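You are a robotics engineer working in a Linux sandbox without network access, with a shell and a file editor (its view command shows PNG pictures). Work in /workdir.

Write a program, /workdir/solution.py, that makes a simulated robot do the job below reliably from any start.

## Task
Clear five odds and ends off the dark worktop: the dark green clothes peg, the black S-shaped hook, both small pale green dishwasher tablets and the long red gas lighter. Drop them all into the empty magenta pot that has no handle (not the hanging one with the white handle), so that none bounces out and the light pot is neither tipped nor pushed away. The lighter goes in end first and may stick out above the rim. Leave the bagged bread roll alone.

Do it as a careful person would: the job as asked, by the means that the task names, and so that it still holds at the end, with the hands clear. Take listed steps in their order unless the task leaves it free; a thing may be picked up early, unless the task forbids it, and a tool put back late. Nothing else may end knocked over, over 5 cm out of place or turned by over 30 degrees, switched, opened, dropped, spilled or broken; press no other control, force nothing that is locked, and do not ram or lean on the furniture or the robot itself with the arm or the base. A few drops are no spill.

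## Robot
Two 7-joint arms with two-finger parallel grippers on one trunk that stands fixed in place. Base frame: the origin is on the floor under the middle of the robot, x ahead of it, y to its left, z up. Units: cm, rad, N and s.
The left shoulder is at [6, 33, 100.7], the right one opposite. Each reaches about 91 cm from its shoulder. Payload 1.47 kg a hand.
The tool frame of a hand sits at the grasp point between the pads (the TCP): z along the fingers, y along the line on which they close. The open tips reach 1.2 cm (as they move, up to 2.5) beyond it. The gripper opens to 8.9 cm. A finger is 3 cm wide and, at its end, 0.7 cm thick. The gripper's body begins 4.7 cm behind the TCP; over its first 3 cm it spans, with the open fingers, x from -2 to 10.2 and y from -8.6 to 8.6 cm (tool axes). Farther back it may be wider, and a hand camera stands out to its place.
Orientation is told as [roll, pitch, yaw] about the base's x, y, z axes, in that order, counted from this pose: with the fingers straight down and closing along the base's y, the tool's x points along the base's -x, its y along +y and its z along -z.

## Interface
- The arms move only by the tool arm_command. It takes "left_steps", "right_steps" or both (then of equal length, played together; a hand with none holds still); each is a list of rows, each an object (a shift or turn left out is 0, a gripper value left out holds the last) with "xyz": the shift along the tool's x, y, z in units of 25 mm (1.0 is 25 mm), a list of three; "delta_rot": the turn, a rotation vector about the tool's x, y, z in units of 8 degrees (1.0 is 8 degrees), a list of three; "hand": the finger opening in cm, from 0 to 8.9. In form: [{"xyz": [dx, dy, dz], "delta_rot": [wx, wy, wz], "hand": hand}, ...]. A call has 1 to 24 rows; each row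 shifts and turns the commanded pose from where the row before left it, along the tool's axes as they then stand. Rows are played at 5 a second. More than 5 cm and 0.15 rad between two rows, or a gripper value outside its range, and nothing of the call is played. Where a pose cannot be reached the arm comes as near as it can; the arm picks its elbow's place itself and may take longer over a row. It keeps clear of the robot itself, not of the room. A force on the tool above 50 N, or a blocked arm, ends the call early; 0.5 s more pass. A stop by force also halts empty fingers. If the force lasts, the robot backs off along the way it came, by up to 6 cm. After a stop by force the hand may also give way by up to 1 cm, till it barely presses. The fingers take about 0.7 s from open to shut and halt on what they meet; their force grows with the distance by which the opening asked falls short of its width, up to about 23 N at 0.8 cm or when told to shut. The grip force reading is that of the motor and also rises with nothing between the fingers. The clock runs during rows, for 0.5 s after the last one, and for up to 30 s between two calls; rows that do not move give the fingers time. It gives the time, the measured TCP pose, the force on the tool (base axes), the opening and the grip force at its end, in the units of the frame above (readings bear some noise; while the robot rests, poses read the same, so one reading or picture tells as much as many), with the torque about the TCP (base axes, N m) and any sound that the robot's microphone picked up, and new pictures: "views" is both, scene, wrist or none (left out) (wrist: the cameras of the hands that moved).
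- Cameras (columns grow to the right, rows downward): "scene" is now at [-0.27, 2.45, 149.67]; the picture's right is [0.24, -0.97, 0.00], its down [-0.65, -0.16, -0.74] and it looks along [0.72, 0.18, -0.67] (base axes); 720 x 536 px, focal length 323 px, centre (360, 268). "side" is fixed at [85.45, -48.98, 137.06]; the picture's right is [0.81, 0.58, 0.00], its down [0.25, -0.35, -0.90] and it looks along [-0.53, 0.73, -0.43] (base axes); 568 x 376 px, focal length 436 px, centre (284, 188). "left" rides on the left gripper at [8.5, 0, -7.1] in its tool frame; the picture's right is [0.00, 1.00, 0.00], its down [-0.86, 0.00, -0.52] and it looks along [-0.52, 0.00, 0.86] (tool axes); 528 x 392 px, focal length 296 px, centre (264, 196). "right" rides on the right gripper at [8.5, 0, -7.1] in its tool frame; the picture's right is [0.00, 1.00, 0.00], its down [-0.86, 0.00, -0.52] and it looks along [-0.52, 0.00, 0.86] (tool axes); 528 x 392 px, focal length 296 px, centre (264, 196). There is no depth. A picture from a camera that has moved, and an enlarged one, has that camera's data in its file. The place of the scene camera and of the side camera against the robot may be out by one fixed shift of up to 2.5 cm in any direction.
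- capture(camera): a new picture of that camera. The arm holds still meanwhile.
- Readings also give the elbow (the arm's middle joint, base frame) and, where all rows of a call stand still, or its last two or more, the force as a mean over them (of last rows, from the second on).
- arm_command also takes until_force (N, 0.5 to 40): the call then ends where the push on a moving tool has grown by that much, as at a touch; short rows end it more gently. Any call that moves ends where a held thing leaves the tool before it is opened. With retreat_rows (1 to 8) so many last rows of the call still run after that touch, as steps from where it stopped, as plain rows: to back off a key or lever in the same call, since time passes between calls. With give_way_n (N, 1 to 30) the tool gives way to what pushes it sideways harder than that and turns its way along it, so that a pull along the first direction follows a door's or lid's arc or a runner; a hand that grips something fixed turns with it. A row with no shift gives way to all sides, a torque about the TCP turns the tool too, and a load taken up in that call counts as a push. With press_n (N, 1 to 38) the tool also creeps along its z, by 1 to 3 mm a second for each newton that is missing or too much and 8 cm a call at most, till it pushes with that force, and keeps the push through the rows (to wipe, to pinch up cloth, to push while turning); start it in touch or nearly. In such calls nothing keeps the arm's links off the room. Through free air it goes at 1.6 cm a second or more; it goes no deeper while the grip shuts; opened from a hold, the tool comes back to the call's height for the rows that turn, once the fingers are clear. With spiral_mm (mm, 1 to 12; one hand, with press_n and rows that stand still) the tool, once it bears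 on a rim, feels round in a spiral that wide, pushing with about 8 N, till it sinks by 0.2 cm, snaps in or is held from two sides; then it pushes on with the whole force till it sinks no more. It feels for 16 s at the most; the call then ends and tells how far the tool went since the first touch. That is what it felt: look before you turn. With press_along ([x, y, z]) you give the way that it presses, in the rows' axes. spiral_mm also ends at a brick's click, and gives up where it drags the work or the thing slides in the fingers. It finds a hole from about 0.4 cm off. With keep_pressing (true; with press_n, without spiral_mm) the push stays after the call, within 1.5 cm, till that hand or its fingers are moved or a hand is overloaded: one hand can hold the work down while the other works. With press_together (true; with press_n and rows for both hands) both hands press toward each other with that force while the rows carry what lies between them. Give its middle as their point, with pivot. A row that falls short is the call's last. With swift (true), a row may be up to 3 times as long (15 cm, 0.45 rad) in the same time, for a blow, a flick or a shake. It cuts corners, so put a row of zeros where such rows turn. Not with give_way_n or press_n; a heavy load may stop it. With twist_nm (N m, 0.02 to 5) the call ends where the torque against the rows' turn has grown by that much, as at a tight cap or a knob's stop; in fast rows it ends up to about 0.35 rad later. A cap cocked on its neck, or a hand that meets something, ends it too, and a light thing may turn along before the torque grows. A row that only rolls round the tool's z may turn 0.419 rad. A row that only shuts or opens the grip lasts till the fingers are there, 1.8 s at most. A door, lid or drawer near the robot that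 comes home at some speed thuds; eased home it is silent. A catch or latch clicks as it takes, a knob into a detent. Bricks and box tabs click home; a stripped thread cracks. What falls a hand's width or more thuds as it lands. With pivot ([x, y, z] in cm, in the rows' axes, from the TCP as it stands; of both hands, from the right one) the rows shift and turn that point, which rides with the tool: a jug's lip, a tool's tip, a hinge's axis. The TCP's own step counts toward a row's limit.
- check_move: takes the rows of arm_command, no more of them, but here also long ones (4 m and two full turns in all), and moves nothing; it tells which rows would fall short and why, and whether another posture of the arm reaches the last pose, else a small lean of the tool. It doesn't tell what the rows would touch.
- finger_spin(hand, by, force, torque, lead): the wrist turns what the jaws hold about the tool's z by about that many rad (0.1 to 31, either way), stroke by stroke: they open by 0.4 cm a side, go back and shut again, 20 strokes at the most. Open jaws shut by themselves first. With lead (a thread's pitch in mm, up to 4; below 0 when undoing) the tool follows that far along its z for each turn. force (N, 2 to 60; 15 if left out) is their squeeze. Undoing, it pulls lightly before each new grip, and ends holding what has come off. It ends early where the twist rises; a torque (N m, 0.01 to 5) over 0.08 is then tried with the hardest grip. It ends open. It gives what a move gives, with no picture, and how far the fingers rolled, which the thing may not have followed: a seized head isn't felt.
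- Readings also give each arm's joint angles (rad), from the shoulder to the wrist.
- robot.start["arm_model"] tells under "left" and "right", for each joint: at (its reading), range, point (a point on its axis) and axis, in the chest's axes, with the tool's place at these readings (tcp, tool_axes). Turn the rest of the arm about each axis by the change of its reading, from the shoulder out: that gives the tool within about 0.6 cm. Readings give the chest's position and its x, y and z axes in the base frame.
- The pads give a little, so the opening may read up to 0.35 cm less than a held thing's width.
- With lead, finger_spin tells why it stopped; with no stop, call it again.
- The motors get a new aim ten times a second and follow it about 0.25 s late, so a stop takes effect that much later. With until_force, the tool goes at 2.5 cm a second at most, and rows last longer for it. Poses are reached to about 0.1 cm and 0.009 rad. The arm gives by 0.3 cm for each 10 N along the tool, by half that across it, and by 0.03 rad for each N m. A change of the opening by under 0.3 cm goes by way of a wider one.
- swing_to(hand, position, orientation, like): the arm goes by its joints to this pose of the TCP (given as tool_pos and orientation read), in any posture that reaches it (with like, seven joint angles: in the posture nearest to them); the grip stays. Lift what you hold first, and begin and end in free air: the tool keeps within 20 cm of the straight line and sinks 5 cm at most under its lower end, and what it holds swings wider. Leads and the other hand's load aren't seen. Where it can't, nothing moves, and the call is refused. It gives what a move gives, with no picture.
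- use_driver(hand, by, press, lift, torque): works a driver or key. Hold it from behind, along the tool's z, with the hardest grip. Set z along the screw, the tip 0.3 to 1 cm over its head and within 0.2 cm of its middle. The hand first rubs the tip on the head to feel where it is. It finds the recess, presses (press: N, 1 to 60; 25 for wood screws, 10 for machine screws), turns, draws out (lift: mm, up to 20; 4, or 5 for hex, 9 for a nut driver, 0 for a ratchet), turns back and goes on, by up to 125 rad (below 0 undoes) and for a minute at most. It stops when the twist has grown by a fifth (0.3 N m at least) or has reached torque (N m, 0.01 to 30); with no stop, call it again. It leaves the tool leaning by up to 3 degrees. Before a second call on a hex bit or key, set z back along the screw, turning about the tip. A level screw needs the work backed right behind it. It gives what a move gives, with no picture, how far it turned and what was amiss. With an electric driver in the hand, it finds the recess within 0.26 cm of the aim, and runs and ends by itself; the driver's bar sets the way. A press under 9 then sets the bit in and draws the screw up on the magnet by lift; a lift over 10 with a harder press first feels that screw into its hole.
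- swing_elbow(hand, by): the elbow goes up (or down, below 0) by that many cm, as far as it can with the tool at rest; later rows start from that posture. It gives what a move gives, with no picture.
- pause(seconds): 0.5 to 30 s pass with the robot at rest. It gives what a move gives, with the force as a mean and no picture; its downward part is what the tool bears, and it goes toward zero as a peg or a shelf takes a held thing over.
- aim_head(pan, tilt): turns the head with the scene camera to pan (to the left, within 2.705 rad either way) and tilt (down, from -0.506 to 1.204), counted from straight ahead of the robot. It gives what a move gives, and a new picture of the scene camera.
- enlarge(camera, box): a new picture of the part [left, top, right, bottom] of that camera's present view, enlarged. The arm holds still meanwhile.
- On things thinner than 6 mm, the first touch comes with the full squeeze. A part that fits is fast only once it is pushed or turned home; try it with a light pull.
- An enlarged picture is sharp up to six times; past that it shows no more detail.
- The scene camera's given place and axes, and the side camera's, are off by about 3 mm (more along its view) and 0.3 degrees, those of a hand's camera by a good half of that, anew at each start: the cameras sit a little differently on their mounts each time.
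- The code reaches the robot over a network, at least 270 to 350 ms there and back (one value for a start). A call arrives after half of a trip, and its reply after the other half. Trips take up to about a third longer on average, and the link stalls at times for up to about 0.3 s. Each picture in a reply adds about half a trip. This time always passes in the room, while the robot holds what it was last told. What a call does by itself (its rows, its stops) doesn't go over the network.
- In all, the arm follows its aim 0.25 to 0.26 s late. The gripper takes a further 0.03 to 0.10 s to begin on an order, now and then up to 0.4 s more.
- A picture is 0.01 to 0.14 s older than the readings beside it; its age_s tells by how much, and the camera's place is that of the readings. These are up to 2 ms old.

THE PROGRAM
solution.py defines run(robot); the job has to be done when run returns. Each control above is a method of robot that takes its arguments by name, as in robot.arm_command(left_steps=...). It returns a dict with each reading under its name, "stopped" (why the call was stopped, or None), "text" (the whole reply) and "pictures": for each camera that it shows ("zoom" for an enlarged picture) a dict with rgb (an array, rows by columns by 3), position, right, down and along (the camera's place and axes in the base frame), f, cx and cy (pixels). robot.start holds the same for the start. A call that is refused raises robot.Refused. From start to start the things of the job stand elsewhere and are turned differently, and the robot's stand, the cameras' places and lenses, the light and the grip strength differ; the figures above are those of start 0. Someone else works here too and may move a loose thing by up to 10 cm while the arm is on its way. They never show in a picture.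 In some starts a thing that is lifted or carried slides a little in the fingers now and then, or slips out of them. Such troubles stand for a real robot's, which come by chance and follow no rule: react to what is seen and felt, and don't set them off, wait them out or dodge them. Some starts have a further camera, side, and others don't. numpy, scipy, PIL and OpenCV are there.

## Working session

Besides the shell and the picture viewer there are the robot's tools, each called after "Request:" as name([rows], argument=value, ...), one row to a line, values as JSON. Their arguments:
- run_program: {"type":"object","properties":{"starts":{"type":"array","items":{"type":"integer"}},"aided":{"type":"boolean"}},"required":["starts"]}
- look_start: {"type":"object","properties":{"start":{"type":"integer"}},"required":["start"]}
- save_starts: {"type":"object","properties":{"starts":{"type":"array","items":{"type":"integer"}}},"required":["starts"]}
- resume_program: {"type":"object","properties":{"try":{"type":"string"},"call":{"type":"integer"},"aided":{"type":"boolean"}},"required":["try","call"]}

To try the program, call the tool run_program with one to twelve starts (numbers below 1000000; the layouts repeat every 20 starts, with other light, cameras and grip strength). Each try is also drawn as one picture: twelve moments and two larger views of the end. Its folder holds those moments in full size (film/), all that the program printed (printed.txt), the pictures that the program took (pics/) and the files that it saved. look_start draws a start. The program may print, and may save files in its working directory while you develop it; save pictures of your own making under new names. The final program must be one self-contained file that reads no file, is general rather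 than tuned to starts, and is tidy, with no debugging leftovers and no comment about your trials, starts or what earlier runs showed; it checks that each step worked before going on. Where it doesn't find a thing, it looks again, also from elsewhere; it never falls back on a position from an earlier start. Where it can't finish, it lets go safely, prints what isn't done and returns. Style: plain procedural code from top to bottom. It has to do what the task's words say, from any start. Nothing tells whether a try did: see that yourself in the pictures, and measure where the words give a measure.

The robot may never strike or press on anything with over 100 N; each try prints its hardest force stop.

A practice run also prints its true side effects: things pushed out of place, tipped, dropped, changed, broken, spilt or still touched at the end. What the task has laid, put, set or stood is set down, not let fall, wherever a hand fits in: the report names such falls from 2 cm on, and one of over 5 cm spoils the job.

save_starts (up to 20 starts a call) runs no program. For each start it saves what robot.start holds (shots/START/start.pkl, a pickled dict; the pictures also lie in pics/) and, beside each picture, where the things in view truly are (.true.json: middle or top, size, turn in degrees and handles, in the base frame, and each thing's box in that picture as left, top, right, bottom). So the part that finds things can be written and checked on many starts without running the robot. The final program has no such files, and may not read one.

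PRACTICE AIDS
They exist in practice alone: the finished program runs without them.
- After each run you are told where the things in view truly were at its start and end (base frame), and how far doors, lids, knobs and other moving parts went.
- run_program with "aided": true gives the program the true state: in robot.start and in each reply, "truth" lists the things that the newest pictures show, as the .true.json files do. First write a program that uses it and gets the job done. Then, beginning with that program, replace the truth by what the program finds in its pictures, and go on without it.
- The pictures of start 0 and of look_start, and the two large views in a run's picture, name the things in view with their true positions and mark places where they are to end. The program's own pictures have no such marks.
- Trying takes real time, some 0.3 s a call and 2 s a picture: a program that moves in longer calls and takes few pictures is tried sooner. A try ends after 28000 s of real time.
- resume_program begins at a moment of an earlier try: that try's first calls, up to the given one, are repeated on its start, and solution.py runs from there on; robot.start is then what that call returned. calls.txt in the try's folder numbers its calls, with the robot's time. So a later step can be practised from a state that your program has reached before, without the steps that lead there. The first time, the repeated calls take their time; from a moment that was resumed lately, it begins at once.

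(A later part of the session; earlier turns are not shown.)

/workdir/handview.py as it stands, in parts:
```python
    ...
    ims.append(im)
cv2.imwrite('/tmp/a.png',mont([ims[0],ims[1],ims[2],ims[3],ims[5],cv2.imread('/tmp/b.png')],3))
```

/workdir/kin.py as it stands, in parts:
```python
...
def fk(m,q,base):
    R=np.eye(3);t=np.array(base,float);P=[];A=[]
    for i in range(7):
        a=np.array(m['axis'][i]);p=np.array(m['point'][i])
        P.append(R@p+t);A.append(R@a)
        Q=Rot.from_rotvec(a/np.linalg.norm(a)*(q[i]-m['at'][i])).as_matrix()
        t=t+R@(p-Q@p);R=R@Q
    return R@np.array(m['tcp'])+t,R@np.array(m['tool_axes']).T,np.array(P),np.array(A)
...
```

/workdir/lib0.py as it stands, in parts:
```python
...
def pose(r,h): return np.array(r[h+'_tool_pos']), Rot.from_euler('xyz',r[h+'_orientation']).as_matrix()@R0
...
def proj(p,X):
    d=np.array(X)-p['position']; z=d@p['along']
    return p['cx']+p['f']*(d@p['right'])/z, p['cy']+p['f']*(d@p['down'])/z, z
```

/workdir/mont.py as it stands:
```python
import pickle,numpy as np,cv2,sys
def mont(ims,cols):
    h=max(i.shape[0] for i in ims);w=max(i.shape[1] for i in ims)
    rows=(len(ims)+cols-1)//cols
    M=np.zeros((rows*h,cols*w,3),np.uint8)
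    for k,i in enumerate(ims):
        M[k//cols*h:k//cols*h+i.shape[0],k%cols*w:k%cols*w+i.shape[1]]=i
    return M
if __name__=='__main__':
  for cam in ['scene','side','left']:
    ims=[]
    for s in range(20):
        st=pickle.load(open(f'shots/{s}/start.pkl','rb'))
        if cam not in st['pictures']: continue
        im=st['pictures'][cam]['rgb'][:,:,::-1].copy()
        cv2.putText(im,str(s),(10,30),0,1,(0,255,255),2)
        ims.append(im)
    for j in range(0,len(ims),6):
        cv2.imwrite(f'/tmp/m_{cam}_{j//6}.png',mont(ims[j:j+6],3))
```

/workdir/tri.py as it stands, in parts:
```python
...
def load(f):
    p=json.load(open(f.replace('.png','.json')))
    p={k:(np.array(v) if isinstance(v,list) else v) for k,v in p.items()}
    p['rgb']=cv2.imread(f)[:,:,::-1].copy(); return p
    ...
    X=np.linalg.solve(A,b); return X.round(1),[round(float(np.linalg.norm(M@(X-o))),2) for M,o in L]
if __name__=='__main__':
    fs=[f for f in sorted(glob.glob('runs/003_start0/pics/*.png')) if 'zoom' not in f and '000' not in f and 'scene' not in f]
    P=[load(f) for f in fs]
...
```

```bash
cd /workdir; cat > rect.py <<'E'
from tri import *
from lib0 import proj
from mont import mont
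def rectify(p,o,a,b,ra,rb,res=20):
    A,B=np.meshgrid(np.arange(*ra,1/res),np.arange(rb[1],rb[0],-1/res))
    X=np.array(o)+A[...,None]*np.array(a)+B[...,None]*np.array(b)
    u,v,_=proj(p,X)
    im=cv2.remap(p['rgb'][:,:,::-1],(u-.5).astype('f4'),(v-.5).astype('f4'),cv2.INTER_LINEAR)
    im=(255*(im/255)**0.7).astype(np.uint8)
    st=2 if res<30 else 1
    for x in range(int(np.ceil(ra[0]/st))*st,int(ra[1])+1,st):
        c=int((x-ra[0])*res);im[:,c:c+1]=im[:,c:c+1]//2+np.uint8([0,110,110]);cv2.putText(im,str(x),(c+2,12),0,.4,(0,255,255))
    for y in range(int(np.ceil(rb[0]/st))*st,int(rb[1])+1,st):
        c=int((rb[1]-y)*res);im[c:c+1]=im[c:c+1]//2+np.uint8([0,110,110]);cv2.putText(im,str(y),(2,c-2),0,.4,(0,255,255))
    return im
if __name__=='__main__':
    L=lambda n:load('runs/003_start0/pics/'+n+'.png')
    Z=lambda n:load('runs/002_start0/pics/%03d_zoom.png'%n)
    ims=[rectify(L('029_zoom'),[57.05,0,0],[0,1,0],[0,0,1],(18,50),(86,118),16),rectify(L('037_left'),[57.05,0,0],[0,1,0],[0,0,1],(18,50),(86,118),16),
     rectify(L('025_zoom'),[76.4,12.1,86.5],[.9,-.44,0],[0,0,1],(-12,12),(-2,24),20),
     rectify(L('006_zoom'),[63,9,86.5],[.97,-.24,0],[0,0,1],(-8,8),(-2,14),32),
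     rectify(Z(13),[49.1,-3,86.5],[.83,-.56,0],[0,0,1],(-5,5),(-1,21),24),
     rectify(Z(12),[49.1,-3,86.5],[.56,.83,0],[0,0,1],(-5,5),(-1,21),24),
     rectify(Z(3),[57.4,1.2,86.5],[.978,-.208,0],[0,0,1],(-4,4),(-2,5),64),
     rectify(L('036_zoom'),[0,0,87.4],[0,-1,0],[1,0,0],(-10,0),(44,54),50),
     ]
    cv2.imwrite('/tmp/a.png',mont(ims,4))
E
python3 rect.py
```

```text
(no output)
```

View /tmp/a.png

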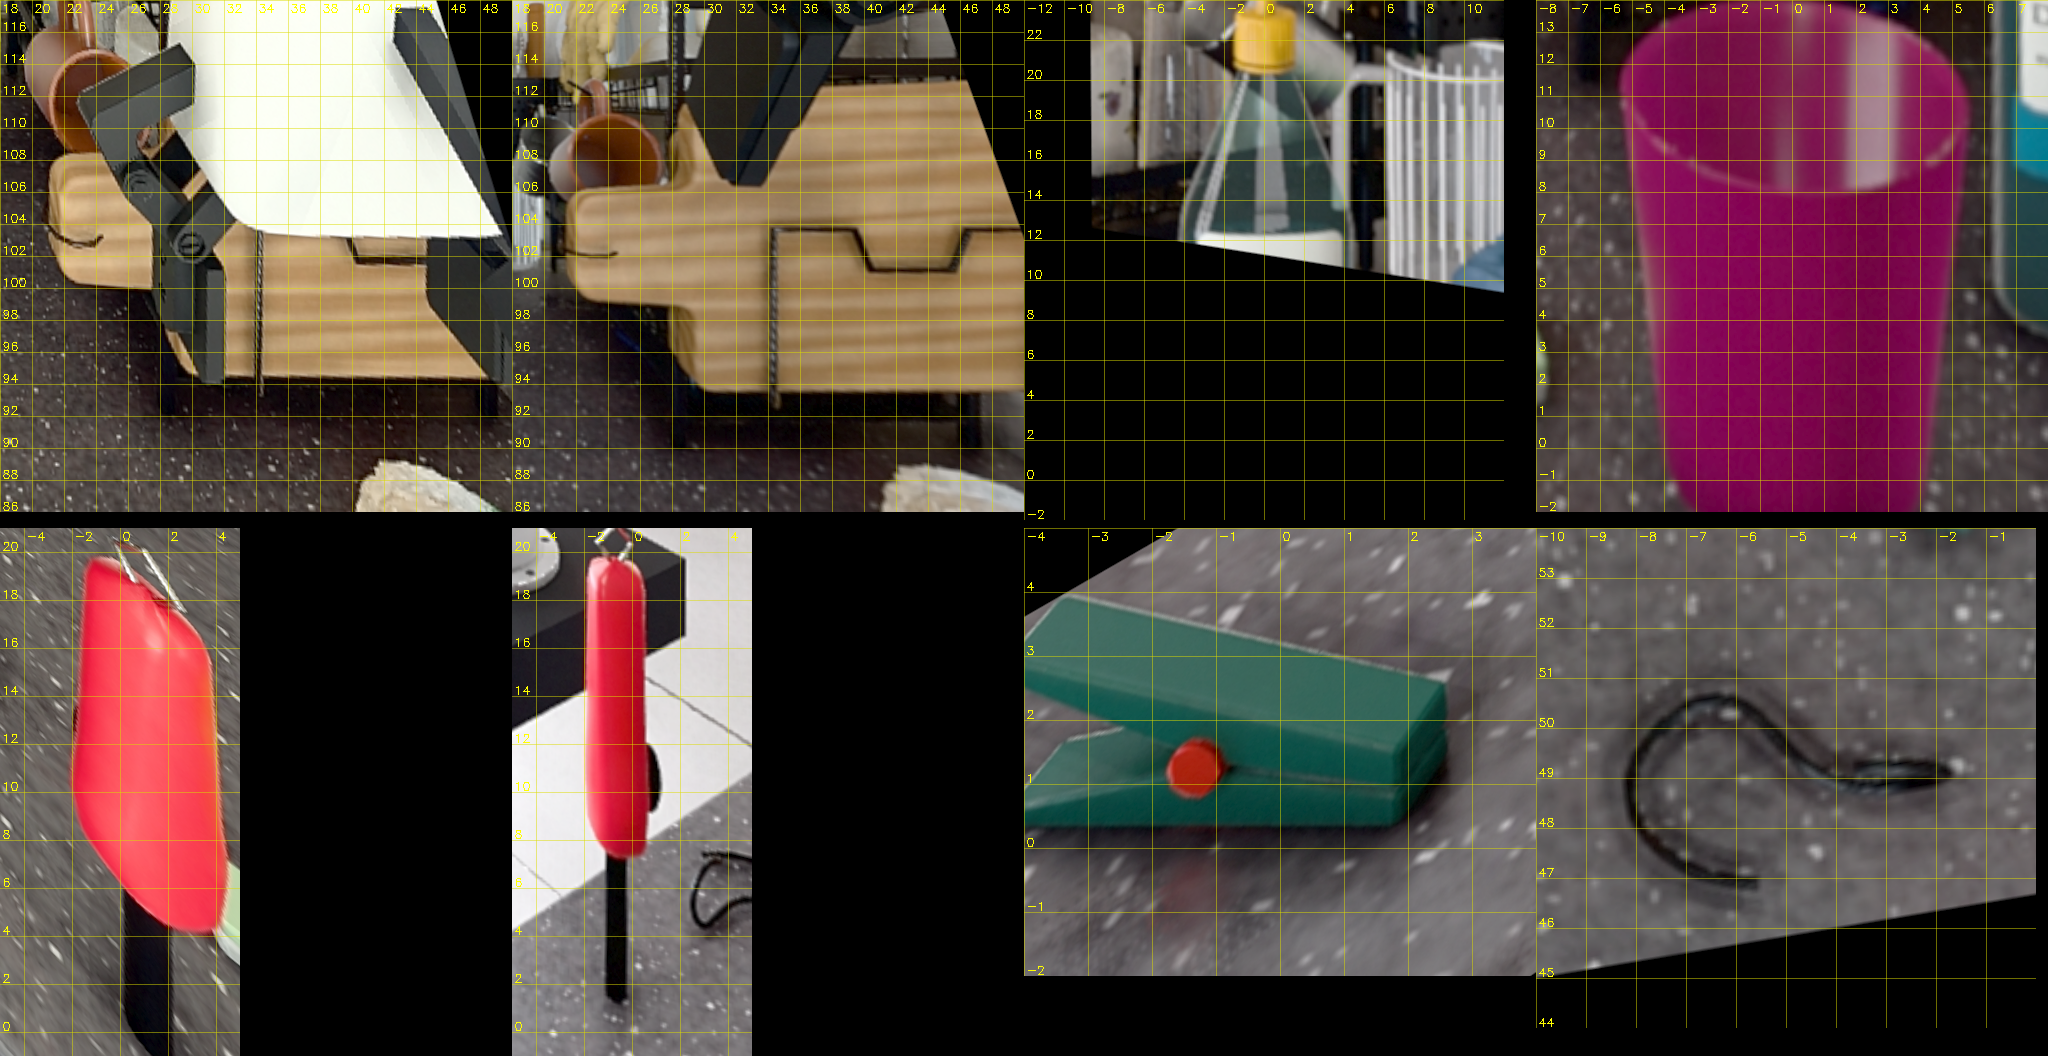

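```bash
mkdir -p /workdir/parts; cd /workdir; cat > parts/1_head.py <<'E'
"""Clear a peg, an S-hook, two dishwasher tablets and a gas lighter into the magenta pot.

The right arm does the work; the left one is drawn back. Lengths are in cm and angles in rad.
A pose is [x, y, z, yaw, lean about x, lean about y]; its yaw is not wrapped, so that it also
tells on which side of its stop the last joint is.
"""
import itertools

import cv2
import numpy as np
from scipy.optimize import least_squares
from scipy.spatial.transform import Rotation

UP = np.array([0.0, 0.0, 1.0])
FINGERS_DOWN = np.diag([-1.0, 1.0, -1.0])
OPEN = 8.9
ARM_SPAN = 63.3                 # shoulder to wrist centre, a little short of stretched
POT_HEIGHT, POT_RIM, POT_FOOT = 11.5, 5.25, 3.95
LIGHTER_LENGTH, LIGHTER_HOLD = 19.9, 16.0

# Fixed fittings as boxes (low corner, high corner), measured from the point of the worktop
# under the handle end of the paddle board, which the program finds in its pictures.
FITTINGS = np.array([
    [[-1.4, -0.2, 12.5], [1.4, 8.0, 20.0]],         # handle of the paddle board
    [[-2.4, 6.6, 6.0], [4.0, 34.0, 26.5]],          # boards in their holder
    [[0.5, 6.0, 0.0], [46.0, 34.0, 45.0]],          # dish rack
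    [[1.5, -1.0, 15.5], [12.0, 8.0, 29.0]],         # hanging mug
    [[19.0, -1.5, 12.0], [32.0, 8.0, 28.0]],        # hanging jug
    [[15.0, 2.0, 24.0], [30.0, 8.0, 42.0]],         # gloves
    [[33.0, -4.0, 0.0], [46.0, 8.0, 40.0]],         # cutlery holders
    [[30.5, -18.5, 0.0], [46.0, -4.0, 9.0]],        # bowl with sponges
    [[31.0, -36.0, 0.0], [46.0, -19.0, 34.0]],      # jar of utensils
    [[29.0, -40.0, 0.0], [40.0, -33.0, 14.0]],      # tap
    [[17.0, -50.0, 7.0], [33.0, -36.0, 15.0]],      # spout
    [[30.0, -38.0, 36.0], [46.0, -22.0, 54.0]],     # hanging pot
    [[8.0, -120.0, 52.0], [46.0, 34.0, 120.0]],     # wall cupboards
    [[42.0, -120.0, 0.0], [60.0, 34.0, 120.0]],     # back wall
    [[-90.0, 33.0, -90.0], [60.0, 50.0, 120.0]],    # side wall
    [[-14.0, 14.5, 0.0], [-1.0, 28.0, 5.5]],        # bread roll
])
FRONT_EDGE, SINK_EDGE, BACK_EDGE = -15.5, -32.0, 42.0

E
cat > parts/2_arm.py <<'E'

# ---------------------------------------------------------------- poses and the arm

def unit(v):
    return v / np.maximum(np.linalg.norm(v, axis=-1, keepdims=True), 1e-9)


def turn(vector):
    """Rotation matrices for an array of rotation vectors."""
    vector = np.asarray(vector, float)
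    return Rotation.from_rotvec(vector.reshape(-1, 3)).as_matrix().reshape(vector.shape[:-1] + (3, 3))


def axes_of(pose):
    """The tool's axes (as columns) at an array of poses."""
    lean = np.concatenate([pose[..., 4:6], np.zeros(pose.shape[:-1] + (1,))], -1)
    return turn(lean) @ turn(pose[..., 3:4] * UP) @ FINGERS_DOWN


def pose_of(job, position, axes, last_joint=0.0):
    """Poses for TCP positions and tool axes, with the yaw that suits that last joint angle."""
    pivot = np.cross(-UP, axes[..., 2])
    lean = unit(pivot) * np.arccos(np.clip(-axes[..., 2, 2], -1, 1))[..., None]
    level = turn(-lean) @ axes @ FINGERS_DOWN
    yaw = np.arctan2(level[..., 1, 0], level[..., 0, 0])
    out = position - job["shoulder"]
    wanted = np.arctan2(out[..., 1], out[..., 0]) - np.pi - last_joint
    yaw = yaw + 2 * np.pi * np.round((wanted - yaw) / (2 * np.pi))
    return np.concatenate([position, yaw[..., None], lean[..., :2]], -1)


def shifted(pose, shift):
    return pose + np.concatenate([shift, np.zeros_like(shift)], -1)


def forward(job, joints, hand="right"):
    """TCP, tool axes, joint points and joint axes for rows of joint angles."""
    model = job["model"][hand]
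    spin = np.tile(np.eye(3), (len(joints), 1, 1))
    shift = np.tile(job["chest"], (len(joints), 1))
    points, axes = [], []
    for i in range(7):
        point, axis = np.array(model["point"][i]), unit(np.array(model["axis"][i]))
        points.append(spin @ point + shift)
        axes.append(spin @ axis)
        spin = spin @ turn(axis * (joints[:, i, None] - model["at"][i]))
        shift = points[-1] - spin @ point
    return (spin @ np.array(model["tcp"]) + shift, spin @ np.array(model["tool_axes"]).T,
            np.stack(points, 1), np.stack(axes, 1))


def follow(job, joints, paths):
    """Predict the arm along paths (path, step, pose) from these joint angles.

    Gives the joint angles and joint points at every step, and for each path whether the arm
    follows it smoothly and within its ranges.
    """
    low, high = np.array(job["model"]["right"]["range"]).T
    low, high = low + 0.08, high - 0.08
    low[3] = 0.62
    low, high = np.minimum(low, joints), np.maximum(high, joints)
    now = np.tile(joints, (len(paths), 1))
    aims = axes_of(paths)
    good = np.ones(len(paths), bool)
    trace, links = [], []
    for k in range(paths.shape[1]):
        before = now
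        for _ in range(2):
            tcp, axes, points, hinges = forward(job, now)
            twist = Rotation.from_matrix(aims[:, k] @ axes.transpose(0, 2, 1)).as_rotvec()
            error = np.concatenate([(paths[:, k, :3] - tcp) / 100, twist], 1)
            jac = np.concatenate([np.cross(hinges, tcp[:, None] - points) / 100, hinges], 2)
            gram = jac.transpose(0, 2, 1) @ jac + 1e-6 * np.eye(6)
            now = now + np.clip((jac @ np.linalg.solve(gram, error[..., None]))[..., 0], -0.5, 0.5)
        good &= np.abs(error[:, :3]).max(1) < 0.005
        good &= np.abs(now - before).max(1) < 0.4
        good &= ((now > low - 0.01) & (now < high + 0.01)).all(1)
        trace.append(now)
        links.append(points)
    return np.stack(trace, 1), np.stack(links, 1), good


def wrist_centre(job, poses, axes):
    """Where the wrist centre is when the forearm comes straight from the shoulder."""
    along = axes[..., 2]
    heel = poses[..., :3] - 24.7 * along
    back = job["shoulder"] + 4 * UP - heel
    return heel + 7.6 * unit(back - along * (back * along).sum(-1, keepdims=True))


def within_reach(job, poses):
    wrist = wrist_centre(job, poses, axes_of(poses))
    out = poses[..., :3] - job["shoulder"]
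    last_joint = np.arctan2(out[..., 1], out[..., 0]) - np.pi - poses[..., 3]
    return (np.linalg.norm(wrist - job["shoulder"], axis=-1) < ARM_SPAN) & (np.abs(last_joint) < 2.95)


def tip_reach(gap):
    """How far the finger tips stand beyond the TCP at this opening."""
    return np.sqrt(5.5 ** 2 - (gap / 2 - 0.9) ** 2) - 2.99


def hand_balls(gap):
    """The hand as balls (x, y, z, radius) in the tool frame, the finger plates first."""
    tip, half = tip_reach(gap), gap / 2
    swing = np.arcsin((half - 0.9) / 5.5) + 0.46
    knuckle = np.array([3.3 + 5.0 * np.sin(swing), -9.1 + 5.0 * np.cos(swing)])
    heel = np.array([half + 2.6, tip - 6.1])
    side = [(x, half + 0.35, tip - z, 0.36) for x in (-1.15, -0.4, 0.4, 1.15) for z in (0.35, 1.2, 2.1)]
    side += [(x, half + 0.45, tip - 3.2, 0.5) for x in (-1.0, 0.0, 1.0)]
    side += [(x, half + 1.1, tip - 4.6, 0.75) for x in (-0.9, 0.0, 0.9)]
    side += [(x, half + 1.8, tip - 5.4, 0.75) for x in (-0.7, 0.7)]
    side += [(0, *at, 0.85) for at in (heel, knuckle, (heel + knuckle) / 2, (knuckle + [3.5, -9.1]) / 2)]
    side += [(x, y, -5.9, 1.25) for x in (-1.2, 1.2) for y in (1.2, 3.6)]
    side += [(x, 3.4, z, 1.7) for x, z in ((-1.2, -8), (1.2, -8), (-1.7, -10.5), (1.7, -10.5), (-2, -13), (2, -13))]
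    side += [(0, 1.2, -9, 3.1), (0, 1.0, -12.5, 3.8), (0, 4.3, -16, 1.3)]
    side += [(x, 0.5, z, 1.1) for x, z in ((8.0, -7.2), (9.2, -6.7), (8.7, -8.8), (9.8, -8.1))]
    middle = [(6.8, 0, -10, 0.9), (5, 0, -11.2, 0.9), (0, 0, -16, 4.2), (0, 0, -20, 4.6), (0, 0, -24.5, 5.2)]
    mirrored = [(x, -y, z, r) for x, y, z, r in side]
    return np.array([ball for pair in zip(side, mirrored) for ball in pair] + middle)


PLATE_BALLS = 24

E
cat > parts/3_plan.py <<'E'

# ---------------------------------------------------------------- obstacles and planning

def rods_of(thing):
    """A thing as rods (end, end, radius) in the base frame."""
    return [(thing["at"] + thing["axes"] @ np.array(a), thing["at"] + thing["axes"] @ np.array(b), r)
            for a, b, r in RODS[thing["kind"]]]


RODS = {
    "peg": [((-2.5, 0, 0.7), (2.5, 0, 0.7), 0.7), ((-2.5, 0, 2.0), (2.5, 0, 0.9), 0.7)],
    "hook": [((-2.2, 0, 1.0), (2.0, 0, 0.6), 1.4)],
    "tablet": [((y, -1.2, 0.7), (y, 1.2, 0.7), 0.8) for y in (-0.6, 0.6)],
    "lighter": [((0, 0, 0.5), (0, 0, 7), 0.6), ((0, 0, 8), (0, 0, 18.4), 1.5),
                ((-0.8, 0, 8), (0, 0, 16), 1.4), ((0.8, 0, 8), (0, 0, 16), 1.4)],
}


def obstacles(job, but=None, hollow=False):
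    """What the hand must keep off, each grown by a margin that suits it."""
    corner = np.array([*job["board"], job["top"]])
    bottle = np.array([*job["bottle"], job["top"]])
    broad = np.array([2.0, -1.7, 0])
    rods = [(bottle + s * broad + 2 * UP, bottle + s * broad + 13 * UP, 3.6) for s in (-1, 0, 1)]
    rods += [(bottle + 13 * UP, bottle + 16 * UP, 3.8), (bottle + 16 * UP, bottle + 22.5 * UP, 2.4)]
    rods += job["left_arm"]
    for thing in job["things"]:
        if thing is not but:
            margin = 0.5 if thing["kind"] == "lighter" else -0.3
            rods += [(a, b, r + margin) for a, b, r in rods_of(thing)]
    return {"boxes": FITTINGS + corner + np.array([[-0.4], [0.4]]), "rods": rods, "hollow": hollow,
            "pot": np.array([*job["pot"], job["top"]]), "edge": corner[0] + FRONT_EDGE}


def distance(room, points):
    """Distance from points to the nearest obstacle other than the worktop."""
    flat = points.reshape(-1, 3).astype(np.float32)
    low, high = flat.min(0), flat.max(0)
    x, y, z = (flat - room["pot"].astype(np.float32)).T
    out = np.hypot(x, y) - POT_FOOT - (POT_RIM - POT_FOOT) * np.minimum(z / POT_HEIGHT, 1)
    out = np.maximum(np.abs(out + 0.1) - 0.1 if room["hollow"] else out, 0)
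    best = np.hypot(out, np.maximum(z - POT_HEIGHT, 0))
    for a, b in room["boxes"].astype(np.float32):
        if (np.maximum(a - high, low - b) < 9).all():
            gap = np.maximum(np.maximum(a - flat, flat - b), 0)
            best = np.minimum(best, np.sqrt(np.einsum("ij,ij->i", gap, gap)))
    for a, b, radius in room["rods"]:
        if (np.maximum(np.minimum(a, b) - high, low - np.maximum(a, b)) < 9 + radius).all():
            gap, run = flat - a.astype(np.float32), (b - a).astype(np.float32)
            gap -= np.clip(gap @ run / (run @ run), 0, 1)[:, None] * run
            best = np.minimum(best, np.sqrt(np.einsum("ij,ij->i", gap, gap)) - radius)
    return best.reshape(points.shape[:-1])


def clearance(job, room, poses, balls, links=None):
    """Least room round hand, load and forearm at an array of poses, counted up to 3 cm.

    The finger plates and the load may come right down to the worktop.
    """
    axes = axes_of(poses)
    points = poses[..., None, :3] + balls[:, :3] @ axes.swapaxes(-1, -2)
    least = (distance(room, points) - balls[:, 3]).min(-1)
    floor = np.hypot(points[..., 2] - job["top"], np.maximum(room["edge"] - points[..., 0], 0))
    floor = np.where((points[..., 2] < job["top"]) & (points[..., 0] > room["edge"]), -floor, floor) - balls[:, 3]
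    body = np.zeros(len(balls), bool)
    body[PLATE_BALLS:len(hand_balls(OPEN))] = True
    least = np.minimum(least, floor[..., body].min(-1))
    least = np.minimum(least, np.where(floor[..., ~body].min(-1) < -0.7, -1, 3))
    if links is None:
        wrist = wrist_centre(job, poses, axes)
        elbow = wrist + 35 * unit(job["shoulder"] + 25 * UP - wrist)
    else:
        wrist, elbow = links[..., 4, :], links[..., 3, :]
    arm = wrist[..., None, :] + np.linspace(0, 1, 6)[:, None] * (elbow - wrist)[..., None, :]
    girth = np.array([6.0, 5.5, 5.5, 6.5, 8.0, 9.0])
    floor = np.hypot(np.maximum(arm[..., 2] - job["top"], 0), np.maximum(room["edge"] - arm[..., 0], 0))
    return np.minimum(least, (np.minimum(distance(room, arm), floor) - girth).min(-1))


def strides(a, b):
    """How many steps of 2 cm or 0.1 rad lie between two poses."""
    change = b - a
    return np.maximum(np.linalg.norm(change[..., :3], axis=-1) / 2, np.linalg.norm(change[..., 3:], axis=-1) / 0.1)


def joined(corners, count=None):
    """Evenly spaced poses along straight legs through the corners."""
    corners = np.array(corners)
    marks = np.concatenate([[0], np.cumsum(strides(corners[:-1], corners[1:]) + 1e-6)])
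    at = np.linspace(0, marks[-1], (count or int(marks[-1]) + 1) + 1)[1:]
    return np.stack([np.interp(at, marks, column) for column in corners.T], 1)


def route(job, room, start, joints, goal, balls, then=()):
    """Corners of a short free way to the goal from which the arm can go on to the poses `then`.

    Gives the corners, the way's clearance and the joint angles at its very end, or None.
    """
    def raised(pose, height, back):
        toward = unit((job["shoulder"] - pose[:3]) * [1, 1, 0])
        return shifted(pose, back * toward + max(height - pose[2], 0) * UP)

    ways = [[start, goal]]
    middle = (start + goal) / 2
    for height, back in itertools.product(job["top"] + np.array([10, 17, 23, 29, 35]), (0, 7, 15)):
        first, last = raised(start, height, back), raised(goal, height, back)
        ways += [[start, raised(middle, height, back), goal], [start, first, goal], [start, last, goal],
                 [start, first, last, goal]]
        if back:
            ways.append([start, first, raised(middle, height, 2 * back), last, goal])
    lengths = np.array([strides(np.array(way[:-1]), np.array(way[1:])).sum() for way in ways])
    ends = min(clearance(job, room, np.array([start, goal]), balls).min(), 2.5)
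    best = None
    for batch in np.array_split(np.argsort(lengths), [1, 8, 28]):
        paths = np.array([joined(ways[i], int(lengths[batch].max()) + 2) for i in batch])
        steps = paths.shape[1]
        if len(then):
            paths = np.concatenate([paths, np.tile(joined([goal, *then]), (len(batch), 1, 1))], 1)
        trace, links, good = follow(job, joints, paths)
        if good.any():
            room_left = clearance(job, room, paths[good, :steps], balls, links[good, :steps]).min(1)
            worth = np.minimum(room_left, ends - 0.1) - 0.002 * lengths[batch[good]]
            k = int(np.argmax(worth))
            if best is None or room_left[k] > best[1]:
                best = (ways[batch[good][k]][1:], room_left[k], trace[good][k, -1])
            if best[1] >= ends - 0.1:
                break
    return best if best is not None and best[1] > min(0.3, ends - 0.1) else None


def leaning_axes(closing, pitch, roll):
    """Tool axes that close along that heading, pitched about it and then rolled."""
    zero = np.zeros_like(pitch)
    return (turn((closing - np.pi / 2)[:, None] * UP) @ FINGERS_DOWN
            @ turn(np.stack([zero, pitch, zero], 1)) @ turn(np.stack([roll, zero, zero], 1)))


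def grid(*ranges):
    return [column.ravel() for column in np.meshgrid(*ranges, indexing="ij")]


def low_grasps(job, pinch):
    """Poses and costs for pinching something that lies on the worktop."""
    flip, skew, pitch, roll, slide = grid([0, np.pi], pinch["skews"], np.radians(np.arange(-56, 57, 7)),
                                          np.radians([-24, -16, -8, 0, 8, 16, 24]), pinch["slides"])
    axes = leaning_axes(pinch["heading"] + flip + skew, pitch, roll)
    width, gap = pinch["width"], pinch["gap"]
    corners = np.array([(x, s * (g / 2 + 0.4), tip_reach(g)) for x in (-1.5, 1.5) for s in (-1, 1) for g in (width, gap)])
    height = 0.2 - (axes[:, 2] @ corners.T).min(1)
    x, z = grid(np.linspace(-1.4, 1.4, 15), tip_reach(width) - np.linspace(0.1, 2.9, 15))
    plate = np.stack([x, 0 * x, z], 1) @ axes.swapaxes(1, 2)
    upper = plate[..., 2] + (height + np.abs(axes[:, 2, 1]) * width / 2)[:, None]
    touching = upper < pinch["height"]
    area = touching.sum(1) * 0.04
    middle = (plate * touching[..., None]).sum(1) / np.maximum(touching.sum(1), 1)[:, None]
    across = np.array([-np.sin(pinch["heading"]), np.cos(pinch["heading"]), 0])
    position = pinch["at"] + slide[:, None] * across - middle
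    position[:, 2] = job["top"] + height
    cost = (pinch["cost"] + 0.9 * np.abs(pitch) + 3.0 * np.abs(roll) + 1.5 * np.abs(skew) + 0.3 * np.abs(slide)
            + 0.8 * np.maximum(1.2 - area, 0))
    keep = area > 0.45
    return pose_of(job, position[keep], axes[keep]), cost[keep]


def pinches(thing):
    """The ways to pinch a lying thing: place, heading, width, opening, height and leeway."""
    def pinch(place, axis, width, spare, height, skew, slide, cost):
        line = thing["axes"] @ np.array(axis, float)
        return {"at": thing["at"] + thing["axes"] @ np.array(place, float), "heading": np.arctan2(line[1], line[0]),
                "width": width, "gap": min(width + spare, OPEN), "height": height, "cost": cost,
                "skews": np.radians([-skew, 0, skew]), "slides": [-slide, 0, slide]}

    if thing["kind"] == "tablet":
        return [pinch((0, 0, 0), (1, 0, 0), 2.6, 2.0, 1.3, 12, 0.7, 0),
                pinch((0, 0, 0), (0, 1, 0), 3.6, 1.8, 1.3, 10, 0.4, 0.15)]
    if thing["kind"] == "peg":
        return [pinch((0, 0, 0), (0, 1, 0), 1.2, 2.2, 1.6, 18, 1.2, 0)]
    return [pinch((HOOK_AT, 0, 0), (0, 1, 0), HOOK_W, 5.6 - HOOK_W, 1.5, 10, 0.3, 0)]


HOOK_AT, HOOK_W = 0.9, 3.0


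def upright_grasps(job, thing):
    """Poses and costs for taking the standing lighter near its top, well above the button."""
    closing, pitch = grid(np.radians(np.arange(0, 360, 10)), np.radians(np.arange(-65, 66, 5)))
    keep = np.abs(pitch) > 0.4
    closing, pitch = closing[keep], pitch[keep]
    axes = leaning_axes(closing, pitch, 0 * pitch)
    position = thing["at"] + LIGHTER_HOLD * thing["axes"][:, 2] - 0.8 * axes[..., 2] * [1, 1, 0]
    broad = axes[..., 1] @ thing["axes"][:, 0]
    cost = 1.2 * np.abs(np.abs(pitch) - 0.75) + 0.5 * np.abs(broad) + 0.4 * (axes[:, 2, 0] < 0)
    return pose_of(job, position, axes), cost


def backed(poses, by):
    return shifted(poses, -by * axes_of(poses)[..., 2])


def ranked(job, room, poses, cost, balls, outward, limit=1500):
    """Indices and scores of the poses that are in reach and free, also on their way out, best first."""
    order = np.flatnonzero(within_reach(job, poses) & within_reach(job, outward))
    order = order[np.argsort(cost[order])][:limit]
    least = np.full(len(order), 3.0)
    for part in (0, 1, 0.5, 0.2, 0.75):
        if len(order):
            least = np.minimum(least, clearance(job, room, poses[order] + part * (outward - poses)[order], balls))
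            order, least = order[least > 0.15], least[least > 0.15]
    score = 1.6 * np.minimum(least, 1.0) + 0.5 * np.minimum(least, 2.0) - cost[order]
    best = np.argsort(-score)
    return order[best], score[best], least[best]


def grasp_options(job, thing):
    """Free grasps of a thing, best first."""
    room = obstacles(job, but=thing)
    if thing["kind"] == "lighter":
        families = [({"gap": 5.5, "width": 2.1}, *upright_grasps(job, thing))]
    else:
        families = [(pinch, *low_grasps(job, pinch)) for pinch in pinches(thing)]
    options = []
    for pinch, poses, cost in families:
        hovers = backed(poses, 8)
        order, score, least = ranked(job, room, poses, cost, hand_balls(pinch["gap"]), hovers)
        options += [{"pose": poses[i], "hover": hovers[i], "gap": pinch["gap"], "width": pinch["width"],
                     "score": s, "clear": c} for i, s, c in zip(order, score, least)]
    return sorted(options, key=lambda option: -option["score"])

E
cat > offline.py <<'E'
import glob,json,pickle,time,sys,numpy as np
np.set_printoptions(precision=2,suppress=True,linewidth=170)
def build(parts):
    return ''.join(open(f).read() for f in parts)
def truth(s):
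    seen={}
    for f in glob.glob(f'shots/{s}/pics/*.true.json'):
        for t in json.load(open(f))['things']: seen[(t['name'],tuple(t['centre']))]=t
    return list(seen.values())
def world(G,T,st):
    job={'model':st['arm_model'],'chest':np.array(st['chest position']),'shoulder':np.array([6,-33,100.7]),'top':86.5,'things':[],'left_arm':[]}
    for t in T:
        c=np.array(t['centre']);n=t['name']
        kind={'green peg':'peg','black S-hook':'hook','dishwasher tablet':'tablet','red gas lighter':'lighter'}.get(n)
        if n=='magenta pot': job['pot']=c[:2]
        if kind=='hook':
            job['board']=c[:2]+[9.3,16.8]; job['bottle']=c[:2]+[27.5,6.9]
        if kind: job['things'].append({'kind':kind,'at':np.array([c[0],c[1],86.5]),'axes':G['turn'](np.radians(t['yaw']+(89 if kind=='hook' else 0))*G['UP'])})
    return job
if __name__=='__main__':
    G={};exec(build(['parts/1_head.py','parts/2_arm.py','parts/3_plan.py']),G)
    for s in range(20):
        st=pickle.load(open(f'shots/{s}/start.pkl','rb'));job=world(G,truth(s),st)
        out=[]
        t0=time.time()
        for th in sorted(job['things'],key=lambda t:t['kind']):
            o=G['grasp_options'](job,th)
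            if o: 
                u=o[0]['pose'];out.append('%s %.1f c%.1f t%d y%d'%(th['kind'][:3],o[0]['score'],o[0]['clear'],np.degrees(np.hypot(u[4],u[5])),np.degrees(u[3])))
            else: out.append(th['kind']+' NONE')
        print(s,' | '.join(out),'%.1fs'%(time.time()-t0))
E
python3 offline.py
```

```text
0 hoo 2.5 c1.8 t0 y-90 | lig 2.5 c3.0 t45 y-210 | peg 1.0 c1.2 t23 y-191 | tab 2.2 c2.5 t14 y3 | tab 2.4 c2.3 t14 y-258 1.5s
1 hoo 1.9 c2.0 t42 y-90 | lig 2.5 c3.0 t45 y-140 | peg 2.6 c3.0 t0 y-271 | tab 2.1 c3.0 t20 y-5 | tab 2.3 c2.3 t7 y-159 1.3s
2 hoo 2.6 c3.0 t0 y-90 | lig 2.4 c3.0 t45 y-120 | peg 2.4 c2.3 t14 y-89 | tab 2.5 c2.5 t0 y-223 | tab 2.2 c1.9 t20 y-247 1.4s
3 hoo 2.5 c2.3 t7 y-270 | lig 2.5 c3.0 t45 y-120 | peg 1.8 c1.2 t8 y-86 | tab 2.6 c2.0 t0 y14 | tab 2.6 c2.4 t0 y-232 1.7s
4 hoo 2.1 c1.9 t27 y-90 | lig 2.5 c3.0 t45 y-220 | peg 2.1 c2.1 t10 y-237 | tab 1.7 c2.2 t34 y-1 | tab 2.6 c3.0 t0 y-250 2.1s
5 hoo 2.5 c2.3 t7 y-270 | lig 2.2 c3.0 t45 y-120 | peg 1.3 c2.1 t23 y-293 | tab 2.2 c2.1 t14 y-134 | tab 2.6 c3.0 t0 y-184 1.4s
6 hoo 2.0 c2.0 t34 y-90 | lig 2.6 c3.0 t45 y-109 | peg 0.6 c0.8 t41 y4 | tab 2.5 c2.7 t0 y-70 | tab 2.6 c3.0 t0 y-314 1.4s
7 hoo 2.6 c3.0 t0 y-270 | lig 2.5 c3.0 t45 y-130 | peg 2.6 c3.0 t0 y-15 | tab 2.3 c2.4 t6 y15 | tab 2.6 c3.0 t0 y-55 2.1s
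8 hoo 2.6 c2.2 t0 y-270 | lig 2.5 c3.0 t45 y-89 | peg 2.3 c2.0 t20 y-131 | tab 0.7 c1.2 t22 y-302 | tab 2.4 c2.3 t14 y-141 1.3s
9 hoo 1.4 c1.9 t55 y-100 | lig 2.5 c3.0 t45 y-109 | peg 1.9 c2.0 t42 y-163 | tab 2.4 c3.0 t14 y-1 | tab 2.5 c2.9 t0 y-243 1.5s
10 hoo 2.6 c3.0 t0 y-270 | lig 2.5 c3.0 t45 y-180 | peg 2.5 c1.9 t0 y-293 | tab 2.0 c1.8 t20 y-270 | tab 2.6 c3.0 t0 y-307 1.9s
11 hoo 2.3 c1.4 t0 y-90 | lig 2.5 c3.0 t45 y-109 | peg 1.3 c1.8 t49 y-189 | tab 2.3 c2.8 t20 y0 | tab 2.5 c2.7 t7 y-184 1.3s
12 hoo 2.3 c1.3 t0 y-90 | lig 2.5 c3.0 t45 y-120 | peg 2.6 c3.0 t0 y-52 | tab 2.3 c2.0 t7 y-2 | tab 2.6 c3.0 t0 y-143 2.3s
13 hoo 2.0 c2.3 t20 y-80 | lig 2.5 c3.0 t45 y-109 | peg 1.7 c1.9 t29 y-217 | tab 2.5 c2.2 t0 y-52 | tab 2.6 c2.4 t0 y-256 1.6s
14 hoo 1.6 c1.4 t42 y-90 | lig 2.4 c2.3 t45 y-109 | peg 2.3 c2.1 t21 y-305 | tab 2.6 c3.0 t0 y-104 | tab 2.6 c2.2 t0 y-49 1.8s
15 hoo 2.5 c2.2 t7 y-90 | lig 2.5 c3.0 t45 y-210 | peg 2.6 c3.0 t0 y-263 | tab 2.5 c3.0 t7 y0 | tab 2.6 c3.0 t0 y-11 2.0s
16 hoo 2.6 c2.9 t0 y-90 | lig 2.5 c3.0 t45 y-190 | peg 2.1 c1.2 t7 y-245 | tab 2.5 c1.7 t0 y-104 | tab 1.5 c1.1 t14 y-281 1.5s
17 hoo 2.1 c2.2 t34 y-270 | lig 2.5 c3.0 t45 y-140 | peg -0.8 c0.2 t55 y-184 | tab 2.4 c1.8 t7 y-279 | tab 2.6 c3.0 t0 y-307 1.4s
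18 hoo 2.6 c3.0 t0 y-270 | lig 1.9 c1.2 t50 y-100 | peg 1.8 c1.2 t0 y-14 | tab 2.5 c3.0 t7 y10 | tab 2.6 c3.0 t0 y-248 2.0s
19 hoo 2.1 c1.9 t27 y-270 | lig 2.5 c3.0 t45 y-89 | peg 0.6 c1.4 t55 y-186 | tab 2.2 c3.0 t13 y23 | tab 0.5 c1.3 t22 y-147 0.9s
```

```bash
cd /workdir; cat > t2.py <<'E'
from kin import *
from scipy.optimize import least_squares
np.set_printoptions(precision=2,suppress=True,linewidth=150)
m=st['arm_model']['left']
def ext(q):
    p,R,P,A=fk(m,q,[0,0,100.7]); return P[3][1]+12*A[3][1]+4*np.sqrt(1-A[3][1]**2)
def res(q):
    p,R,P,A=fk(m,q,[0,0,100.7])
    c=p+R@[8.5,0,-7.1];al=R@[-.516,0,.857];d=np.array([62,0,93])-c;d/=np.linalg.norm(d)
    return np.r_[(al-d)*30,R[2,1]*10,(c-[21,36,110])*.3,max(ext(q)-44,0),q[2]*2]
q=least_squares(res,[0.05,-.55,0,2.35,0,1.3,2.5]).x
q=q.round(2);print(q.tolist(),ext(q));p,R,P,A=fk(m,q,[0,0,100.7]);print(p,p+R@[8.5,0,-7.1],R,P)
for s in range(20):
    x=pickle.load(open(f'shots/{s}/start.pkl','rb'));q0=np.array(x['left_joint angles'])
    Q=[q0+t*(q-q0) for t in np.linspace(0,1,11)];T=np.array([fk(m,a,[0,0,100.7])[0] for a in Q])
    print(s,np.array([ext(a) for a in Q])[:6],T.max(0),T.min(0))
E
python3 t2.py
```

```text
[-0.5, -1.31, 0.0, 2.71, 0.68, 1.48, 1.95] 32.52750253847217
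[ 29.27  28.59 110.15] [ 20.97  35.91 109.82] [[-0.56  0.66  0.49]
 [ 0.49  0.75 -0.44]
 [-0.66 -0.01 -0.75]] [[  6.    33.   100.7 ]
 [  6.    33.   100.7 ]
 [-18.84  19.42 108.26]
 [-17.65  20.08 113.32]
 [ 10.81  35.63 126.79]
 [ 10.81  35.63 126.79]
 [ 21.87  35.23 121.35]]
0 [52.1  54.19 55.35 55.48 54.52 52.48] [ 35.76  28.59 119.22] [ 27.94  16.   110.15]
1 [44.02 46.   47.15 47.41 46.8  45.35] [ 30.56  28.59 129.37] [ 28.58   9.82 110.15]
2 [50.3  53.24 55.23 56.09 55.71 54.02] [ 35.19  28.59 126.43] [ 27.01  17.23 110.15]
3 [50.16 51.14 51.35 50.77 49.4  47.3 ] [ 29.27  28.59 128.95] [ 25.62  18.25 110.15]
4 [47.09 49.76 51.5  52.19 51.77 50.25] [ 36.57  28.59 125.52] [ 28.31  14.18 110.15]
5 [52.48 55.14 56.83 57.38 56.69 54.73] [ 32.58  28.59 128.99] [ 25.58  21.71 110.15]
6 [47.21 49.74 51.34 51.91 51.4  49.82] [ 37.08  28.59 122.69] [ 28.64  12.67 110.15]
7 [49.94 52.07 53.29 53.5  52.66 50.8 ] [ 36.17  28.59 121.1 ] [ 28.3   15.07 110.15]
8 [49.13 50.59 51.23 51.   49.92 48.02] [ 35.03  28.59 124.28] [ 28.27  17.68 110.15]
9 [48.38 50.06 50.89 50.8  49.81 47.93] [ 29.27  28.59 127.76] [ 27.17  14.19 110.15]
10 [48.6  49.81 50.24 49.87 48.7  46.81] [ 34.83  28.59 124.51] [ 28.43  17.79 110.15]
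11 [49.53 51.31 52.22 52.2  51.22 49.33] [ 35.81  28.59 121.97] [ 28.4   15.89 110.15]
12 [49.84 50.11 49.75 48.77 47.21 45.12] [ 29.27  28.59 121.63] [ 27.38  15.76 110.15]
13 [47.21 49.9  51.66 52.37 51.95 50.42] [ 36.72  28.59 124.53] [ 28.38  13.52 110.15]
14 [49.39 51.4  52.5  52.64 51.77 49.93] [ 35.87  28.59 122.62] [ 28.3   15.64 110.15]
15 [47.06 48.89 49.86 49.92 49.06 47.31] [ 29.84  28.59 126.62] [ 28.    11.64 110.15]
16 [50.12 52.16 53.3  53.44 52.56 50.67] [ 35.68  28.59 122.51] [ 28.13  16.14 110.15]
17 [45.37 47.51 48.77 49.09 48.45 46.88] [ 29.75  28.59 130.14] [ 27.87  11.99 110.15]
18 [49.83 50.85 51.11 50.59 49.29 47.27] [ 35.1   28.59 120.51] [ 28.58  17.44 110.15]
19 [48.51 50.33 51.27 51.28 50.33 48.46] [ 29.27  28.59 128.  ] [ 27.04  14.23 110.15]/workdir/t2.py:6: RuntimeWarning: invalid value encountered in sqrt
  p,R,P,A=fk(m,q,[0,0,100.7]); return P[3][1]+12*A[3][1]+4*np.sqrt(1-A[3][1]**2)
```

```bash
cd /workdir; cat > t2.py <<'E'
from kin import *
np.set_printoptions(precision=1,suppress=True,linewidth=150)
m=st['arm_model']['left']
def ext(q):
    p,R,P,A=fk(m,q,[0,0,100.7]); return P[3][1]+12*A[3][1]+4*np.sqrt(max(0,1-A[3][1]**2))
mid=np.array([0.0,-0.15,0.2,1.55,0.0,1.75,-2.4]);q=np.array([-0.5, -1.31, 0.0, 2.71, 0.68, 1.48, 1.95])
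def show(s,q0,q):
    Q=[q0+t*(q-q0) for t in np.linspace(0,1,11)];T=np.array([fk(m,a,[0,0,100.7])[0] for a in Q])
    e=np.array([ext(a) for a in Q]);print(s,e[0].round(1),e.max().round(1),e[-1].round(1),T.max(0),T.min(0))
for s in range(20):
    x=pickle.load(open(f'shots/{s}/start.pkl','rb'));show(s,np.array(x['left_joint angles']),mid)
show('b',mid,q)
E
python3 t2.py
```

```text
0 52.1 52.1 44.5 [ 45.8  24.5 120.3] [ 35.8  16.  119. ]
1 44.0 44.6 44.5 [ 45.8  24.5 129.4] [ 30.6   9.8 119. ]
2 50.3 50.3 44.5 [ 45.8  24.5 126.4] [ 35.2  17.2 119. ]
3 50.2 50.2 44.5 [ 45.8  24.5 128.9] [ 26.3  17.9 119. ]
4 47.1 47.1 44.5 [ 45.8  24.5 125.5] [ 36.6  14.2 119. ]
5 52.5 52.5 44.5 [ 45.8  24.5 129. ] [ 32.6  20.5 119. ]
6 47.2 47.2 44.5 [ 45.8  24.5 122.7] [ 37.1  12.7 119. ]
7 49.9 49.9 44.5 [ 45.8  24.5 121.2] [ 36.2  15.1 119. ]
8 49.1 49.1 44.5 [ 45.8  24.5 124.3] [ 35.   17.7 119. ]
9 48.4 48.4 44.5 [ 45.8  24.5 127.8] [ 28.8  14.2 119. ]
10 48.6 48.6 44.5 [ 45.8  24.5 124.5] [ 34.8  17.8 119. ]
11 49.5 49.5 44.5 [ 45.8  24.5 122. ] [ 35.8  15.9 119. ]
12 49.8 49.8 44.5 [ 45.8  24.5 121.6] [ 27.9  15.8 119. ]
13 47.2 47.2 44.5 [ 45.8  24.5 124.5] [ 36.7  13.5 119. ]
14 49.4 49.4 44.5 [ 45.8  24.5 122.6] [ 35.9  15.6 119. ]
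15 47.1 47.1 44.5 [ 45.8  24.5 126.6] [ 29.8  11.6 119. ]
16 50.1 50.1 44.5 [ 45.8  24.5 122.5] [ 35.7  16.1 119. ]
17 45.4 45.4 44.5 [ 45.8  24.5 130.1] [ 29.8  12.  119. ]
18 49.8 49.8 44.5 [ 45.8  24.5 120.5] [ 35.1  17.4 119. ]
19 48.5 48.5 44.5 [ 45.8  24.5 128. ] [ 28.7  14.2 119. ]
b 44.5 44.5 32.5 [ 45.8  28.7 119.1] [ 29.3  24.5 110.2]
```

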